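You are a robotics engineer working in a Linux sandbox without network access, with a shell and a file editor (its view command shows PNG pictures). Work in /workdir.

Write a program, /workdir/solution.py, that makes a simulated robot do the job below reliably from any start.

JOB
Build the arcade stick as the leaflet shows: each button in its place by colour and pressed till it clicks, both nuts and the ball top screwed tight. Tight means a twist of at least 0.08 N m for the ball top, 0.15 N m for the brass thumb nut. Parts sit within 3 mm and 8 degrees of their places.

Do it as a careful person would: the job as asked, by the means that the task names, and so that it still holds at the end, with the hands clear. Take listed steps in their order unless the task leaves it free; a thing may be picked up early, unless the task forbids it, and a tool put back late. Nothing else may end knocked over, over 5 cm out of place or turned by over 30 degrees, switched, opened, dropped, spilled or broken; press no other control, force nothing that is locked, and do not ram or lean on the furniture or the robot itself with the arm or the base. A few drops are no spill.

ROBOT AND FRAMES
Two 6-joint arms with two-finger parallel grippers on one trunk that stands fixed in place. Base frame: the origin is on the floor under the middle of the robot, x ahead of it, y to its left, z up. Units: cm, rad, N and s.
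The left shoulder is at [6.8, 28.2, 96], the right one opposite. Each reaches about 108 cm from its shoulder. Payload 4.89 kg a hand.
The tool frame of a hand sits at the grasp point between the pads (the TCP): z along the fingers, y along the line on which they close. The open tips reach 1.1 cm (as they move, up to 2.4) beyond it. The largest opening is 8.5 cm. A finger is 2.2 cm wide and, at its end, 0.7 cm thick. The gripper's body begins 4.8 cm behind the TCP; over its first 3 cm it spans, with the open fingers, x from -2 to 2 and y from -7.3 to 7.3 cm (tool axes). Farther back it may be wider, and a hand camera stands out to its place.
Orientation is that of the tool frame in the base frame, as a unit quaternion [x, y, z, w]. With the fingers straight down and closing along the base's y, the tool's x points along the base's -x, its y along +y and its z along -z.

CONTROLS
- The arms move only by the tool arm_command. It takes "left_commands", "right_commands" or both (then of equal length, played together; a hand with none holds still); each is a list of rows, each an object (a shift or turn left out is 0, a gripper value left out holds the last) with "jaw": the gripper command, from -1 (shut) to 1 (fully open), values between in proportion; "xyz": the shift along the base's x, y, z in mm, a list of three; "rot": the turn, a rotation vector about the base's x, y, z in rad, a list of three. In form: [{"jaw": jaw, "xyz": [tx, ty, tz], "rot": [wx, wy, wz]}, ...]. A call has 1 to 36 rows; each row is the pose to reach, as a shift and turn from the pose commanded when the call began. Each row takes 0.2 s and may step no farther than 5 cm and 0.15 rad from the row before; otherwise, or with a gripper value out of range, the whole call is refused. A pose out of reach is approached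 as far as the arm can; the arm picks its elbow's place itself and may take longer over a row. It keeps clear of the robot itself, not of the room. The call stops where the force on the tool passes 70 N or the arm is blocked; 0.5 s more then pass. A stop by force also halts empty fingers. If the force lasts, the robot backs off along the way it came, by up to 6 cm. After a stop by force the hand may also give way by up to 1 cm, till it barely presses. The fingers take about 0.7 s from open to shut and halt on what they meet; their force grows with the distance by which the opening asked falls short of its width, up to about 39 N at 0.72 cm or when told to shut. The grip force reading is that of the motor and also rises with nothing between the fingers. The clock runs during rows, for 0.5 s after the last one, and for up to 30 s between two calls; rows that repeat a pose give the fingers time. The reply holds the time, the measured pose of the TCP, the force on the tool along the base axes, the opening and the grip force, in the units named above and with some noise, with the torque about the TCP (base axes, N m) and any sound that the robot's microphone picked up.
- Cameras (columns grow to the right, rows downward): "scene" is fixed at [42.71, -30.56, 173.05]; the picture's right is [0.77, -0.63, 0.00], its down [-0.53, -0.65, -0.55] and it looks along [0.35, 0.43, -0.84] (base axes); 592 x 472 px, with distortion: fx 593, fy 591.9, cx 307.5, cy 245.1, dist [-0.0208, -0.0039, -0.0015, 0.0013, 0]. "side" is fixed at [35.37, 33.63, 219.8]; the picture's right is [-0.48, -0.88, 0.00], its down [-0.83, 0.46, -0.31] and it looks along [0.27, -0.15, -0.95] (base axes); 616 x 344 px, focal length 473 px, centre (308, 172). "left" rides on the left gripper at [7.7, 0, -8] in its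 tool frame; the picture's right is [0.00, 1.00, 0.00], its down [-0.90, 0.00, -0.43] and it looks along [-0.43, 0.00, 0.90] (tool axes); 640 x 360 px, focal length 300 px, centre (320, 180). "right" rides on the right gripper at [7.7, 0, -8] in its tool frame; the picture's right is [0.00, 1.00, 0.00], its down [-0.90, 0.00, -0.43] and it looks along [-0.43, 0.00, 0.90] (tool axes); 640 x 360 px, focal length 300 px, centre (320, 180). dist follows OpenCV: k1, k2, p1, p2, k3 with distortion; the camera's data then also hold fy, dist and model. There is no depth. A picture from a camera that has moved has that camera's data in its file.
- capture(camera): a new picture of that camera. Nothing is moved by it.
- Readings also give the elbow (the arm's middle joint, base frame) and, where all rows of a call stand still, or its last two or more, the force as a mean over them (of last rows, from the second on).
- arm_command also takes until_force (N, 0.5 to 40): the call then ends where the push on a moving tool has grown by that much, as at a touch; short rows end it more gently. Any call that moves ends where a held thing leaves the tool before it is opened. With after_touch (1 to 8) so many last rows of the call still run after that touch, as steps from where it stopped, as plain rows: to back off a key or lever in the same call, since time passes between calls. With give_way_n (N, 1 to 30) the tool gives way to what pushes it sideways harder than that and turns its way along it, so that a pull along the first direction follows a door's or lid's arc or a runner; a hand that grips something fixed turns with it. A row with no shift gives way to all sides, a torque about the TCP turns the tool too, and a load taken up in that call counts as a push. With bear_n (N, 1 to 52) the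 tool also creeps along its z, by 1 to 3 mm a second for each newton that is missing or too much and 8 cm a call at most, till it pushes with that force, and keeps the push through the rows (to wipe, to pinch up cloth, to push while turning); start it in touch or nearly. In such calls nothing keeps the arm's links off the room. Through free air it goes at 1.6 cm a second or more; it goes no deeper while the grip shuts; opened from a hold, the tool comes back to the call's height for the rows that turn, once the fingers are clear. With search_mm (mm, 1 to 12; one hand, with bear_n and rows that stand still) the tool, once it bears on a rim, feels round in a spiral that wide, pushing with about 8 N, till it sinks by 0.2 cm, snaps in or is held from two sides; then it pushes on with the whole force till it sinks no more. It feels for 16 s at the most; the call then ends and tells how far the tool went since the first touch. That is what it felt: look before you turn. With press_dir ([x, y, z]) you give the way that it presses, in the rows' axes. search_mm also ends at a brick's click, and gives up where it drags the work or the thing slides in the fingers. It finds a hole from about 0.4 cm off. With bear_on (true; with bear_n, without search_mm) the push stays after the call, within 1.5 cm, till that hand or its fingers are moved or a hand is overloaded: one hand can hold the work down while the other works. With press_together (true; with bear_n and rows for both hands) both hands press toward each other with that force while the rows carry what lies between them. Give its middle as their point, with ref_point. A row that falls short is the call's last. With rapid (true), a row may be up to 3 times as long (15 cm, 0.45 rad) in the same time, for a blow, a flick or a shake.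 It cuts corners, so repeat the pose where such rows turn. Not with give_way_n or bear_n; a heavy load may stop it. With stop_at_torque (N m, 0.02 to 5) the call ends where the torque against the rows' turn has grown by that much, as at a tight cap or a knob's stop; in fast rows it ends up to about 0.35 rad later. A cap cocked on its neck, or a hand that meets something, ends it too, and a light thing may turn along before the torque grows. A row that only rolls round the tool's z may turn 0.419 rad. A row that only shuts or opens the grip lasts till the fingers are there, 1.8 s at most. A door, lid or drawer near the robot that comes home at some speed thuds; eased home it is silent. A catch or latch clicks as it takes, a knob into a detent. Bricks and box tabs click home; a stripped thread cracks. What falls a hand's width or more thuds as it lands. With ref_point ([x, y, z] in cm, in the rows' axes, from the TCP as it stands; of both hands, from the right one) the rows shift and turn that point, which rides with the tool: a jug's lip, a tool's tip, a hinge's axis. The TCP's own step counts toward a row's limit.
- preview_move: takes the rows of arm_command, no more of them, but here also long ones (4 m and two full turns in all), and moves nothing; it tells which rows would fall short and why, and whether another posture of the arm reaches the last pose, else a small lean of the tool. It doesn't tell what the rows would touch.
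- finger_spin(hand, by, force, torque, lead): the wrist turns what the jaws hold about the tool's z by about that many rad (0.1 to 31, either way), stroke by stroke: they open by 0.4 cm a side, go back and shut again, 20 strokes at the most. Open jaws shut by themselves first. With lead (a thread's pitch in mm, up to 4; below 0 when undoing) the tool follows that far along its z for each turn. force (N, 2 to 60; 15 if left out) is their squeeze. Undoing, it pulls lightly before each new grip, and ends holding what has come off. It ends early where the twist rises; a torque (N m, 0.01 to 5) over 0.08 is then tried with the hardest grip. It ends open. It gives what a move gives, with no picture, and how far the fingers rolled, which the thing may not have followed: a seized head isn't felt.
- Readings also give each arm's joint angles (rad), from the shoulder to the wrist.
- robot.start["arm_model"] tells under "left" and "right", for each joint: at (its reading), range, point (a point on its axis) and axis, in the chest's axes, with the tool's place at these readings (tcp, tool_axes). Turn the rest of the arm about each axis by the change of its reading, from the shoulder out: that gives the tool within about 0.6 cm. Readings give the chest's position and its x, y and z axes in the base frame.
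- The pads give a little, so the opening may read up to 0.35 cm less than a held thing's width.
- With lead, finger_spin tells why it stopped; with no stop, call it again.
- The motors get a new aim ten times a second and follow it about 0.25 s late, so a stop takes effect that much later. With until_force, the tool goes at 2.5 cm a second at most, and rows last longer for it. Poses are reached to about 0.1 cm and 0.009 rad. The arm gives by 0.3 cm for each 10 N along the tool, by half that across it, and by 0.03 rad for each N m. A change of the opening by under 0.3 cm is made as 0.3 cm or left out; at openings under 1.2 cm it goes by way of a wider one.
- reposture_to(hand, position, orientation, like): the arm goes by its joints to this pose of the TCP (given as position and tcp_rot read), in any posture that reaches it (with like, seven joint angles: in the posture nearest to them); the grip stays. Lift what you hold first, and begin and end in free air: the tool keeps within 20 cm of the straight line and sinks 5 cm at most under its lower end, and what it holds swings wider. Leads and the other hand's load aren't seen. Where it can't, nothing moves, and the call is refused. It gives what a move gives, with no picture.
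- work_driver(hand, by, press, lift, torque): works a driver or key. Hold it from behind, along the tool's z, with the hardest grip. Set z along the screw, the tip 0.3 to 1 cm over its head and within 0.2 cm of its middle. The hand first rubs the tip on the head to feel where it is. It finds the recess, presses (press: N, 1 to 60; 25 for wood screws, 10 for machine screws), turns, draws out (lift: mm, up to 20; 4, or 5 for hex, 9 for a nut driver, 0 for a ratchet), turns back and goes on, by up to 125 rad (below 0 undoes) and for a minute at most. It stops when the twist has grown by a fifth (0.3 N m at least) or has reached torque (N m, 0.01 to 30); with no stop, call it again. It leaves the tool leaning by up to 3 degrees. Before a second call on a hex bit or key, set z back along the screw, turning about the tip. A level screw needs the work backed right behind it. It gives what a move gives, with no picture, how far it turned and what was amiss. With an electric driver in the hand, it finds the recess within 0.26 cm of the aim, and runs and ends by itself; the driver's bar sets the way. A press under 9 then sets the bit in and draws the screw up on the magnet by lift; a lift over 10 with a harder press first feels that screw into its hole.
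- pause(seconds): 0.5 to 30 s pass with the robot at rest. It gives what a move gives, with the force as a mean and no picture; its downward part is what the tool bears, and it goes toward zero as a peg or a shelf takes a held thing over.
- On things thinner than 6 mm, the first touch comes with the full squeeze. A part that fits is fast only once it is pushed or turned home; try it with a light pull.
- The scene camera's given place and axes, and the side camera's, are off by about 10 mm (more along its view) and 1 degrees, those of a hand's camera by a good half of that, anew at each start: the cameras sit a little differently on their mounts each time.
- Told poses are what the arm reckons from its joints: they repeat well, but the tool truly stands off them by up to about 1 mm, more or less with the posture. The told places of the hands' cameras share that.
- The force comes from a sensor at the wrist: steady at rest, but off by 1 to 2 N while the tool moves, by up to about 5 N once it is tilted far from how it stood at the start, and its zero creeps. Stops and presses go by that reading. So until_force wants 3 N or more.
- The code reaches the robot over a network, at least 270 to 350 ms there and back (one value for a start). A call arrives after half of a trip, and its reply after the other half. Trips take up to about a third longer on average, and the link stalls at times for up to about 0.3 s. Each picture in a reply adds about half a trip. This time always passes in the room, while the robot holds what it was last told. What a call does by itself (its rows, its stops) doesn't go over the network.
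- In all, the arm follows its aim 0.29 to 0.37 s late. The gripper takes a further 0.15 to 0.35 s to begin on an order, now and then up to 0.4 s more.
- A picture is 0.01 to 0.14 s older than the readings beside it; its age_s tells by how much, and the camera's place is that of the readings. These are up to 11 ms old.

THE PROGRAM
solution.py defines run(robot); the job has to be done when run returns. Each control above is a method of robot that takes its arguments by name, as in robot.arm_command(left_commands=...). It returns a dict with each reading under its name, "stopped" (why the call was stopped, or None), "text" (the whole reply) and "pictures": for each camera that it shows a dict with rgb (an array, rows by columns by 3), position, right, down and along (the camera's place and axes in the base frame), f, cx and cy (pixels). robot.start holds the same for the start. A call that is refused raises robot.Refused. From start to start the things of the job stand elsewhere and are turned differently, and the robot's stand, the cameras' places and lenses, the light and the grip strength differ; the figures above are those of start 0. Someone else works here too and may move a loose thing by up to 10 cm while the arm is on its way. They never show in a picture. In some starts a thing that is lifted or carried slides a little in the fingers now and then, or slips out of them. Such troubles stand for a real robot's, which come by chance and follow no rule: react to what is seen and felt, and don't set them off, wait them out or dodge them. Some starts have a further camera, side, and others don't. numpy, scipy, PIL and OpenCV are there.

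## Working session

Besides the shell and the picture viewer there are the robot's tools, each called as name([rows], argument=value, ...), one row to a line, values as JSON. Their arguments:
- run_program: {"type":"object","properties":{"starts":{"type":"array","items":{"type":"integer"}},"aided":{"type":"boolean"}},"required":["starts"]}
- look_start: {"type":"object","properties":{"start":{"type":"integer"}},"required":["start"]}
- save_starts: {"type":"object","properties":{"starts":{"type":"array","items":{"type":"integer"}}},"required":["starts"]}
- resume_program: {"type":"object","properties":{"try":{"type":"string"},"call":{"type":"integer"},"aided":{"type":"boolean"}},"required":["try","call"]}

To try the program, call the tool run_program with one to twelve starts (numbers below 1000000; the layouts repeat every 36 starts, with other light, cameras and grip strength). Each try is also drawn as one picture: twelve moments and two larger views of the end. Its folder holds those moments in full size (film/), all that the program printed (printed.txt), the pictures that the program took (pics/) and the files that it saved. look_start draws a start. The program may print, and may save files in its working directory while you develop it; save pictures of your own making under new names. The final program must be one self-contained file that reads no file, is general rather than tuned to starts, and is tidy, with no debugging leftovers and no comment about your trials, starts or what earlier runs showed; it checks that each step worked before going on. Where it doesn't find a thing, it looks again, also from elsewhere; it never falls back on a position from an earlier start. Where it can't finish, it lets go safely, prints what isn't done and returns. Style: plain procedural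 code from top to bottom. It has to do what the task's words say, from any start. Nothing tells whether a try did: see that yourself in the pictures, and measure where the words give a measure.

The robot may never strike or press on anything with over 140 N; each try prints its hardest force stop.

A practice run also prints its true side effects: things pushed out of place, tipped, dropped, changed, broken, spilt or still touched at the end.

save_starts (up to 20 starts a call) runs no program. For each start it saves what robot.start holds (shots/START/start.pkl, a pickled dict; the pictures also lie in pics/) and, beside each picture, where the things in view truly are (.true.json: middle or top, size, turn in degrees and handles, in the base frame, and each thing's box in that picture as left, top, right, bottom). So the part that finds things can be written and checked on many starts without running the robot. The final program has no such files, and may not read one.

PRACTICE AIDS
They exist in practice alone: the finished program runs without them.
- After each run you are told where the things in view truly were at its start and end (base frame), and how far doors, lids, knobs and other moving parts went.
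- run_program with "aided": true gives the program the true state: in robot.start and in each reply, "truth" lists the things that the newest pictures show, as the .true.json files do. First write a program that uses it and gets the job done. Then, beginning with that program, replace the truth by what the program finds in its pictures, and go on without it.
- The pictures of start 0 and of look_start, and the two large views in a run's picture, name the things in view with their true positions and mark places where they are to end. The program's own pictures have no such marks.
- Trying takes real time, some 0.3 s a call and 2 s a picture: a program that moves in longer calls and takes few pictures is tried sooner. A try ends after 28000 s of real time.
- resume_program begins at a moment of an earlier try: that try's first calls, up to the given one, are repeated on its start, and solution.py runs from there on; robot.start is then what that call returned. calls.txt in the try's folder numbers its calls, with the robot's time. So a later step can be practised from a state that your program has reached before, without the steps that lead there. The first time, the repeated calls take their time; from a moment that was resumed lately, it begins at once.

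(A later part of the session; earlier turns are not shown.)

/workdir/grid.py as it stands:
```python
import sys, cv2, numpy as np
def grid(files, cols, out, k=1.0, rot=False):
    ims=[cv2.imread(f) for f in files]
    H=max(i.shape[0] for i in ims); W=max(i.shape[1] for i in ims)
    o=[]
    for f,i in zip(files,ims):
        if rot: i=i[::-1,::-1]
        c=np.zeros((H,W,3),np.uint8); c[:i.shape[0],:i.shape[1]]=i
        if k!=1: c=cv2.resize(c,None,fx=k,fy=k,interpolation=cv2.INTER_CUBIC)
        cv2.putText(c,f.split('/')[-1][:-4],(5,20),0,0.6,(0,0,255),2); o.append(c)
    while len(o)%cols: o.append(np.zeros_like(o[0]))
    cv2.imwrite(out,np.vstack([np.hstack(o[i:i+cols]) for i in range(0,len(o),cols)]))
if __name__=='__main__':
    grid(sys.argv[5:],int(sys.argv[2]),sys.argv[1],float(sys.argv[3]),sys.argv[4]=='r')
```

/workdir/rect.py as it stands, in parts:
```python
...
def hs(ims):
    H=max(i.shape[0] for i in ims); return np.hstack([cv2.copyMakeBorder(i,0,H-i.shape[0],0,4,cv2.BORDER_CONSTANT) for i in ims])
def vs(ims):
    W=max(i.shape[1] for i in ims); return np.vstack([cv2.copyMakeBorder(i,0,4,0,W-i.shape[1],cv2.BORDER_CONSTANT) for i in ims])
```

run_program(starts=[4,5,10,18,22,32,33,34,9], aided=true)

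```text
start 4: the program ran to its end; ended at 54 s after 35 calls; force stops 0; side effects: none; picture: runs/013_start4/film.png
truly, at the start (base frame, cm): arcade stick case middle [71.4, 10.0, 78.9], turned -90.0 degrees; lever unit middle [56.0, 51.8, 79.8], turned -73.0 degrees; button panel middle [72.4, 41.0, 78.0], turned -90.0 degrees; shaft sleeve middle [50.8, 7.8, 77.7], turned -94.0 degrees; dust washer middle [53.9, 13.5, 77.9], turned -90.0 degrees; arcade button middle [80.1, -38.8, 76.6], turned 13.0 degrees; arcade button middle [61.8, -9.7, 77.1], turned 86.0 degrees; arcade button middle [84.9, -5.0, 77.1], turned -92.0 degrees; arcade button middle [71.9, -24.1, 77.1], turned -90.0 degrees; arcade button middle [63.1, -19.4, 77.1], turned -81.0 degrees; arcade button middle [69.6, -17.8, 77.1], turned -116.0 degrees; arcade button middle [64.9, -31.1, 77.1], turned 177.0 degrees; arcade button middle [81.5, -16.8, 77.1], turned 20.0 degrees; small arcade button middle [84.3, -24.1, 77.1], turned 111.0 degrees; small arcade button middle [74.8, -10.5, 77.1], turned -3.0 degrees; ball top middle [60.5, 7.0, 77.3], turned -121.0 degrees
truly, at the end (base frame, cm): arcade stick case middle [71.4, 10.0, 78.9], turned -90.0 degrees; lever unit middle [56.0, 51.8, 79.8], turned -73.0 degrees; button panel middle [72.4, 41.0, 78.0], turned -90.0 degrees; shaft sleeve middle [50.8, 7.8, 77.7], turned -94.0 degrees; dust washer middle [53.9, 13.5, 77.9], turned -90.0 degrees; arcade button middle [80.1, -38.8, 76.6], turned 13.0 degrees; arcade button middle [61.8, -9.7, 77.1], turned 86.0 degrees; arcade button middle [84.9, -5.0, 77.1], turned -92.0 degrees; arcade button middle [71.9, -24.1, 77.1], turned -90.0 degrees; arcade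 button middle [63.1, -19.4, 77.1], turned -81.0 degrees; arcade button middle [69.6, -17.8, 77.1], turned -116.0 degrees; arcade button middle [64.9, -31.1, 77.1], turned 177.0 degrees; arcade button middle [81.5, -16.8, 77.1], turned 20.0 degrees; small arcade button middle [84.3, -24.1, 77.1], turned 111.0 degrees; small arcade button middle [74.8, -10.5, 77.1], turned -3.0 degrees; ball top middle [60.5, 7.0, 77.3], turned -121.0 degrees
real 51.781463384628296

start 5: the program ran to its end; ended at 57 s after 35 calls; force stops 0; side effects: none; picture: runs/013_start5/film.png
truly, at the start (base frame, cm): arcade stick case middle [76.4, 12.3, 78.9], turned -90.0 degrees; lever unit middle [54.7, 36.3, 79.8], turned -171.0 degrees; button panel middle [77.4, 43.3, 78.0], turned -90.0 degrees; shaft sleeve middle [54.4, 28.3, 77.7], turned 144.0 degrees; dust washer middle [58.9, 15.8, 77.9], turned -90.0 degrees; arcade button middle [85.3, -31.5, 77.1], turned -59.0 degrees; arcade button middle [69.5, -6.2, 77.1], turned -116.0 degrees; arcade button middle [87.8, -7.4, 77.1], turned 47.0 degrees; arcade button middle [71.6, -26.0, 77.1], turned 132.0 degrees; arcade button middle [69.4, -13.2, 77.1], turned -33.0 degrees; arcade button middle [79.0, -12.8, 77.1], turned 62.0 degrees; arcade button middle [75.7, -33.5, 77.1], turned 88.0 degrees; arcade button middle [89.7, -14.5, 77.1], turned 2.0 degrees; small arcade button middle [87.1, -23.1, 77.1], turned 66.0 degrees; small arcade button middle [79.3, -5.3, 77.1], turned 118.0 degrees; ball top middle [58.9, 10.3, 78.3], turned -90.0 degrees
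truly, at the end (base frame, cm): arcade stick case middle [76.4, 12.3, 78.9], turned -90.0 degrees; lever unit middle [54.7, 36.3, 79.8], turned -171.0 degrees; button panel middle [77.4, 43.3, 78.0], turned -90.0 degrees; shaft sleeve middle [54.4, 28.3, 77.7], turned 144.0 degrees; dust washer middle [58.9, 15.8, 77.9], turned -90.0 degrees; arcade button middle [85.3, -31.5, 77.1], turned -59.0 degrees; arcade button middle [69.5, -6.2, 77.1], turned -116.0 degrees; arcade button middle [87.8, -7.4, 77.1], turned 47.0 degrees; arcade button middle [71.6, -26.0, 77.1], turned 132.0 degrees; arcade button middle [69.4, -13.2, 77.1], turned -33.0 degrees; arcade button middle [79.0, -12.8, 77.1], turned 62.0 degrees; arcade button middle [75.7, -33.5, 77.1], turned 88.0 degrees; arcade button middle [89.7, -14.5, 77.1], turned 2.0 degrees; small arcade button middle [87.1, -23.1, 77.1], turned 66.0 degrees; small arcade button middle [79.3, -5.3, 77.1], turned 118.0 degrees; ball top middle [58.9, 10.3, 78.3], turned -90.0 degrees
real 50.73974418640137

start 10: the program ran to its end; ended at 58 s after 35 calls; force stops 0; side effects: none; picture: runs/013_start10/film.png
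truly, at the start (base frame, cm): arcade stick case middle [81.4, 15.0, 78.9], turned -90.0 degrees; lever unit middle [68.9, 45.4, 79.8], turned -88.0 degrees; button panel middle [82.4, 46.0, 78.0], turned -90.0 degrees; shaft sleeve middle [67.6, 33.7, 77.7], turned 60.0 degrees; dust washer middle [63.9, 18.5, 77.9], turned -90.0 degrees; arcade button middle [89.4, -25.9, 77.1], turned -90.0 degrees; arcade button middle [74.4, -5.5, 77.1], turned -90.0 degrees; arcade button middle [89.4, -5.5, 77.1], turned -90.0 degrees; arcade button middle [81.9, -19.1, 77.1], turned -90.0 degrees; arcade button middle [67.7, -9.8, 77.1], turned 157.0 degrees; arcade button middle [80.3, -11.0, 77.1], turned 37.0 degrees; arcade button middle [81.5, -28.3, 77.1], turned -18.0 degrees; arcade button middle [87.1, -13.6, 77.1], turned -33.0 degrees; small arcade button middle [89.4, -19.1, 77.1], turned -90.0 degrees; small arcade button middle [81.9, -5.5, 77.1], turned -90.0 degrees; ball top middle [58.1, 20.2, 77.3], turned 147.0 degrees
truly, at the end (base frame, cm): arcade stick case middle [81.4, 15.0, 78.9], turned -90.0 degrees; lever unit middle [68.9, 45.4, 79.8], turned -88.0 degrees; button panel middle [82.4, 46.0, 78.0], turned -90.0 degrees; shaft sleeve middle [67.6, 33.7, 77.7], turned 60.0 degrees; dust washer middle [63.9, 18.5, 77.9], turned -90.0 degrees; arcade button middle [89.4, -25.9, 77.1], turned -90.0 degrees; arcade button middle [74.4, -5.5, 77.1], turned -90.0 degrees; arcade button middle [89.4, -5.5, 77.1], turned -90.0 degrees; arcade button middle [81.9, -19.1, 77.1], turned -90.0 degrees; arcade button middle [67.7, -9.8, 77.1], turned 157.0 degrees; arcade button middle [80.3, -11.0, 77.1], turned 37.0 degrees; arcade button middle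 [81.5, -28.3, 77.1], turned -18.0 degrees; arcade button middle [87.1, -13.6, 77.1], turned -33.0 degrees; small arcade button middle [89.4, -19.1, 77.1], turned -90.0 degrees; small arcade button middle [81.9, -5.5, 77.1], turned -90.0 degrees; ball top middle [58.1, 20.2, 77.3], turned 147.0 degrees
real 52.39255475997925

start 18: the program ran to its end; ended at 63 s after 35 calls; force stops 0; side effects: none; picture: runs/013_start18/film.png
truly, at the start (base frame, cm): arcade stick case middle [81.1, 25.9, 78.9], turned 89.0 degrees; lever unit middle [60.0, 51.4, 79.8], turned -138.0 degrees; button panel middle [82.4, 56.0, 78.0], turned -90.0 degrees; shaft sleeve middle [93.8, 34.2, 77.7], turned 42.0 degrees; dust washer middle [63.9, 28.5, 77.9], turned -90.0 degrees; arcade button middle [86.3, -22.0, 76.9], turned 41.0 degrees; arcade button middle [76.4, 4.6, 77.1], turned -74.0 degrees; arcade button middle [89.4, 4.5, 77.1], turned -90.0 degrees; arcade button middle [81.0, -9.9, 77.1], turned 178.0 degrees; arcade button middle [67.1, 0.2, 77.1], turned 153.0 degrees; arcade button middle [78.0, -1.7, 77.1], turned 103.0 degrees; arcade button middle [80.1, -15.4, 77.1], turned 141.0 degrees; arcade button middle [92.8, -2.3, 77.1], turned -78.0 degrees; small arcade button middle [88.3, -11.0, 77.1], turned -116.0 degrees; small arcade button middle [83.9, 4.6, 77.1], turned 105.0 degrees; ball top middle [62.9, 20.3, 78.3], turned -15.0 degrees
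truly, at the end (base frame, cm): arcade stick case middle [81.1, 25.9, 78.9], turned 89.0 degrees; lever unit middle [60.0, 51.4, 79.8], turned -138.0 degrees; button panel middle [82.4, 56.0, 78.0], turned -90.0 degrees; shaft sleeve middle [93.8, 34.2, 77.7], turned 42.0 degrees; dust washer middle [63.9, 28.5, 77.9], turned -90.0 degrees; arcade button middle [86.3, -22.0, 76.9], turned 41.0 degrees; arcade button middle [76.4, 4.6, 77.1], turned -74.0 degrees; arcade button middle [89.4, 4.5, 77.1], turned -90.0 degrees; arcade button middle [81.0, -9.9, 77.1], turned 178.0 degrees; arcade button middle [67.1, 0.2, 77.1], turned 153.0 degrees; arcade button middle [78.0, -1.7, 77.1], turned 103.0 degrees; arcade button middle [80.1, -15.4, 77.1], turned 141.0 degrees; arcade button middle [92.8, -2.3, 77.1], turned -78.0 degrees; small arcade button middle [88.3, -11.0, 77.1], turned -116.0 degrees; small arcade button middle [83.9, 4.6, 77.1], turned 105.0 degrees; ball top middle [62.9, 20.3, 78.3], turned -15.0 degrees
real 55.12449097633362

start 22: the program ran to its end; ended at 58 s after 35 calls; force stops 0; side effects: none; picture: runs/013_start22/film.png
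truly, at the start (base frame, cm): arcade stick case middle [78.8, 4.0, 78.9], turned 83.0 degrees; lever unit middle [62.5, 38.5, 79.8], turned 5.0 degrees; button panel middle [82.4, 36.0, 78.0], turned -90.0 degrees; shaft sleeve middle [60.2, 4.0, 77.7], turned -154.0 degrees; dust washer middle [63.9, 8.5, 77.9], turned -90.0 degrees; arcade button middle [95.2, -40.4, 77.1], turned -45.0 degrees; arcade button middle [74.4, -15.5, 77.1], turned -90.0 degrees; arcade button middle [92.1, -14.5, 77.1], turned -103.0 degrees; arcade button middle [85.9, -27.8, 77.1], turned 167.0 degrees; arcade button middle [74.4, -24.2, 77.1], turned 124.0 degrees; arcade button middle [81.9, -22.3, 77.1], turned -90.0 degrees; arcade button middle [81.9, -42.3, 76.8], turned 122.0 degrees; arcade button middle [89.9, -20.2, 77.1], turned 57.0 degrees; small arcade button middle [94.2, -26.4, 77.1], turned 106.0 degrees; small arcade button middle [81.1, -14.4, 77.1], turned -176.0 degrees; ball top middle [63.9, 3.0, 78.3], turned -90.0 degrees
truly, at the end (base frame, cm): arcade stick case middle [78.8, 4.0, 78.9], turned 83.0 degrees; lever unit middle [62.5, 38.5, 79.8], turned 5.0 degrees; button panel middle [82.4, 36.0, 78.0], turned -90.0 degrees; dust washer middle [63.9, 8.5, 77.9], turned -90.0 degrees; arcade button middle [95.2, -40.4, 77.1], turned -45.0 degrees; arcade button middle [74.4, -15.5, 77.1], turned -90.0 degrees; arcade button middle [92.1, -14.5, 77.1], turned -103.0 degrees; arcade button middle [85.9, -27.8, 77.1], turned 167.0 degrees; arcade button middle [74.4, -24.2, 77.1], turned 124.0 degrees; arcade button middle [81.9, -22.3, 77.1], turned -90.0 degrees; arcade button middle [81.9, -42.3, 76.8], turned 122.0 degrees; arcade button middle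 [89.9, -20.2, 77.1], turned 57.0 degrees; small arcade button middle [94.2, -26.4, 77.1], turned 106.0 degrees; small arcade button middle [81.1, -14.4, 77.1], turned -176.0 degrees; ball top middle [63.9, 3.0, 78.3], turned -90.0 degrees; brass thumb nut middle [57.5, -4.3, 76.7], turned -131.0 degrees
real 54.80532360076904

start 32: the program ran to its end; ended at 63 s after 35 calls; force stops 0; side effects: none; picture: runs/013_start32/film.png
truly, at the start (base frame, cm): arcade stick case middle [81.4, 10.0, 78.9], turned -90.0 degrees; lever unit middle [65.3, 36.4, 79.8], turned -67.0 degrees; button panel middle [82.4, 41.0, 78.0], turned -90.0 degrees; shaft sleeve middle [64.3, 26.6, 77.7], turned -120.0 degrees; dust washer middle [63.9, 13.5, 77.9], turned -90.0 degrees; arcade button middle [92.6, -29.2, 77.1], turned -156.0 degrees; arcade button middle [72.4, -7.6, 77.1], turned -107.0 degrees; arcade button middle [86.7, -7.0, 77.1], turned -177.0 degrees; arcade button middle [77.2, -26.4, 77.1], turned -92.0 degrees; arcade button middle [68.5, -13.3, 77.1], turned 53.0 degrees; arcade button middle [80.3, -19.0, 77.1], turned 161.0 degrees; arcade button middle [83.6, -38.8, 76.6], turned -29.0 degrees; arcade button middle [87.5, -12.9, 77.1], turned -89.0 degrees; small arcade button middle [86.0, -26.4, 77.1], turned 7.0 degrees; small arcade button middle [81.9, -10.5, 77.1], turned -90.0 degrees; ball top middle [70.7, 5.7, 77.2], turned 99.0 degrees
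truly, at the end (base frame, cm): arcade stick case middle [81.4, 10.0, 78.9], turned -90.0 degrees; lever unit middle [65.3, 36.4, 79.8], turned -67.0 degrees; button panel middle [82.4, 41.0, 78.0], turned -90.0 degrees; shaft sleeve middle [64.3, 26.6, 77.7], turned -120.0 degrees; dust washer middle [63.9, 13.5, 77.9], turned -90.0 degrees; arcade button middle [92.6, -29.2, 77.1], turned -156.0 degrees; arcade button middle [72.4, -7.6, 77.1], turned -107.0 degrees; arcade button middle [86.7, -7.0, 77.1], turned -177.0 degrees; arcade button middle [77.2, -26.4, 77.1], turned -92.0 degrees; arcade button middle [68.5, -13.3, 77.1], turned 53.0 degrees; arcade button middle [80.3, -19.0, 77.1], turned 161.0 degrees; arcade button middle [83.6, -38.8, 76.6], turned -29.0 degrees; arcade button middle [87.5, -12.9, 77.1], turned -89.0 degrees; small arcade button middle [86.0, -26.4, 77.1], turned 7.0 degrees; small arcade button middle [81.9, -10.5, 77.1], turned -90.0 degrees; ball top middle [70.7, 5.7, 77.2], turned 99.0 degrees
real 54.154292821884155

start 33: the program ran to its end; ended at 57 s after 35 calls; force stops 0; side effects: none; picture: runs/013_start33/film.png
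truly, at the start (base frame, cm): arcade stick case middle [81.4, 10.0, 78.9], turned -90.0 degrees; lever unit middle [63.7, 54.8, 79.8], turned -156.0 degrees; button panel middle [82.4, 41.0, 78.0], turned -90.0 degrees; shaft sleeve middle [63.1, -2.6, 78.7], turned -103.0 degrees; dust washer middle [63.9, 13.5, 77.9], turned -90.0 degrees; arcade button middle [94.2, -37.3, 76.8], turned -136.0 degrees; arcade button middle [72.7, -10.2, 77.1], turned -61.0 degrees; arcade button middle [91.6, -9.6, 77.1], turned 133.0 degrees; arcade button middle [84.7, -22.3, 77.1], turned 81.0 degrees; arcade button middle [74.4, -17.3, 77.1], turned -90.0 degrees; arcade button middle [81.9, -17.3, 77.1], turned -90.0 degrees; arcade button middle [76.3, -31.9, 77.1], turned -178.0 degrees; arcade button middle [99.2, -19.6, 76.6], turned 90.0 degrees; small arcade button middle [94.2, -24.4, 77.1], turned -6.0 degrees; small arcade button middle [81.5, -9.4, 77.1], turned 6.0 degrees; ball top middle [58.6, 5.6, 77.3], turned -175.0 degrees
truly, at the end (base frame, cm): arcade stick case middle [81.4, 10.0, 78.9], turned -90.0 degrees; lever unit middle [63.7, 54.8, 79.8], turned -156.0 degrees; button panel middle [82.4, 41.0, 78.0], turned -90.0 degrees; shaft sleeve middle [63.1, -2.6, 78.7], turned -103.0 degrees; dust washer middle [63.9, 13.5, 77.9], turned -90.0 degrees; arcade button middle [94.2, -37.3, 76.8], turned -136.0 degrees; arcade button middle [72.7, -10.2, 77.1], turned -61.0 degrees; arcade button middle [91.6, -9.6, 77.1], turned 133.0 degrees; arcade button middle [84.7, -22.3, 77.1], turned 81.0 degrees; arcade button middle [74.4, -17.3, 77.1], turned -90.0 degrees; arcade button middle [81.9, -17.3, 77.1], turned -90.0 degrees; arcade button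 middle [76.3, -31.9, 77.1], turned -178.0 degrees; arcade button middle [99.2, -19.6, 76.6], turned 90.0 degrees; small arcade button middle [94.2, -24.4, 77.1], turned -6.0 degrees; small arcade button middle [81.5, -9.4, 77.1], turned 6.0 degrees; ball top middle [58.6, 5.6, 77.3], turned -175.0 degrees
real 51.14325308799744

start 34: the program ran to its end; ended at 61 s after 35 calls; force stops 0; side effects: none; picture: runs/013_start34/film.png
truly, at the start (base frame, cm): arcade stick case middle [81.4, 25.0, 78.9], turned -90.0 degrees; lever unit middle [63.6, 47.9, 79.8], turned -45.0 degrees; button panel middle [82.4, 56.0, 78.0], turned -90.0 degrees; shaft sleeve middle [63.0, 7.2, 77.7], turned 136.0 degrees; dust washer middle [63.9, 28.5, 77.9], turned -90.0 degrees; arcade button middle [90.7, -14.0, 77.1], turned -156.0 degrees; arcade button middle [69.1, 5.2, 77.1], turned 100.0 degrees; arcade button middle [91.4, 6.0, 77.1], turned -75.0 degrees; arcade button middle [77.2, -8.0, 77.1], turned 23.0 degrees; arcade button middle [69.7, -4.1, 77.1], turned -100.0 degrees; arcade button middle [83.0, 1.7, 77.1], turned -158.0 degrees; arcade button middle [77.1, -14.7, 77.1], turned 70.0 degrees; arcade button middle [87.1, -3.6, 77.1], turned -7.0 degrees; small arcade button middle [95.9, -7.9, 77.1], turned 8.0 degrees; small arcade button middle [78.8, 7.3, 77.1], turned -86.0 degrees; ball top middle [63.9, 23.0, 78.3], turned -90.0 degrees
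truly, at the end (base frame, cm): arcade stick case middle [81.4, 25.0, 78.9], turned -90.0 degrees; lever unit middle [63.6, 47.9, 79.8], turned -45.0 degrees; button panel middle [82.4, 56.0, 78.0], turned -90.0 degrees; shaft sleeve middle [63.0, 7.2, 77.7], turned 136.0 degrees; dust washer middle [63.9, 28.5, 77.9], turned -90.0 degrees; arcade button middle [90.7, -14.0, 77.1], turned -156.0 degrees; arcade button middle [69.1, 5.2, 77.1], turned 100.0 degrees; arcade button middle [91.4, 6.0, 77.1], turned -75.0 degrees; arcade button middle [77.2, -8.0, 77.1], turned 23.0 degrees; arcade button middle [69.7, -4.1, 77.1], turned -100.0 degrees; arcade button middle [83.0, 1.7, 77.1], turned -158.0 degrees; arcade button middle [77.1, -14.7, 77.1], turned 70.0 degrees; arcade button middle [87.1, -3.6, 77.1], turned -7.0 degrees; small arcade button middle [95.9, -7.9, 77.1], turned 8.0 degrees; small arcade button middle [78.8, 7.3, 77.1], turned -86.0 degrees; ball top middle [63.9, 23.0, 78.3], turned -90.0 degrees
real 55.43923902511597

start 9: the program ran to its end; ended at 54 s after 35 calls; force stops 0; side effects: none; picture: runs/013_start9/film.png
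truly, at the start (base frame, cm): arcade stick case middle [81.3, 11.9, 78.9], turned -90.0 degrees; lever unit middle [66.1, 48.4, 79.8], turned 107.0 degrees; button panel middle [82.4, 42.9, 78.0], turned -90.0 degrees; shaft sleeve middle [93.1, 21.6, 77.7], turned -161.0 degrees; dust washer middle [63.8, 15.4, 77.9], turned -90.0 degrees; arcade button middle [83.7, -35.8, 76.6], turned 156.0 degrees; arcade button middle [68.1, -8.1, 77.1], turned 72.0 degrees; arcade button middle [89.2, -8.7, 77.1], turned -90.0 degrees; arcade button middle [81.6, -22.2, 77.1], turned -90.0 degrees; arcade button middle [68.6, -16.0, 77.1], turned 168.0 degrees; arcade button middle [81.6, -15.4, 77.1], turned -90.0 degrees; arcade button middle [71.4, -25.7, 77.1], turned 124.0 degrees; arcade button middle [93.9, -14.1, 77.1], turned -42.0 degrees; small arcade button middle [86.8, -22.2, 77.1], turned 94.0 degrees; small arcade button middle [81.7, -8.6, 77.1], turned -90.0 degrees; ball top middle [63.7, 9.9, 78.3], turned -90.0 degrees
truly, at the end (base frame, cm): arcade stick case middle [81.3, 11.9, 78.9], turned -90.0 degrees; lever unit middle [66.1, 48.4, 79.8], turned 107.0 degrees; button panel middle [82.4, 42.9, 78.0], turned -90.0 degrees; shaft sleeve middle [93.1, 21.6, 77.7], turned -161.0 degrees; dust washer middle [63.8, 15.4, 77.9], turned -90.0 degrees; arcade button middle [83.7, -35.8, 76.6], turned 156.0 degrees; arcade button middle [68.1, -8.1, 77.1], turned 72.0 degrees; arcade button middle [89.2, -8.7, 77.1], turned -90.0 degrees; arcade button middle [81.6, -22.2, 77.1], turned -90.0 degrees; arcade button middle [68.6, -16.0, 77.1], turned 168.0 degrees; arcade button middle [81.6, -15.4, 77.1], turned -90.0 degrees; arcade button middle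 [71.4, -25.7, 77.1], turned 124.0 degrees; arcade button middle [93.9, -14.1, 77.1], turned -42.0 degrees; small arcade button middle [86.8, -22.2, 77.1], turned 94.0 degrees; small arcade button middle [81.7, -8.6, 77.1], turned -90.0 degrees; ball top middle [63.7, 9.9, 78.3], turned -90.0 degrees
real 48.204018354415894
```

```bash
cd /workdir; cd runs/013_start22; python3 ../../grid.py ../../v/g.png 3 1 r R0.png L0.png L1.png P1.png U0.png C0.png S1.png F0.png R1.png B0.png B1.png ../012_start3/B1.png; cd ../..; python3 - <<'EOF'
import cv2,glob,numpy as np
from rect import *
ims=[]
for d in sorted(glob.glob('runs/01[23]_start*')):
    im=cv2.imread(d+'/F0.png')[::-1,::-1][20:340,160:480].copy(); cv2.putText(im,d[-7:],(3,18),0,0.6,(0,0,255),2); ims.append(im)
cv2.imwrite('v/g2.png',vs([hs(ims[:6]),hs(ims[6:])]))
EOF
```

```text
(no output)
```

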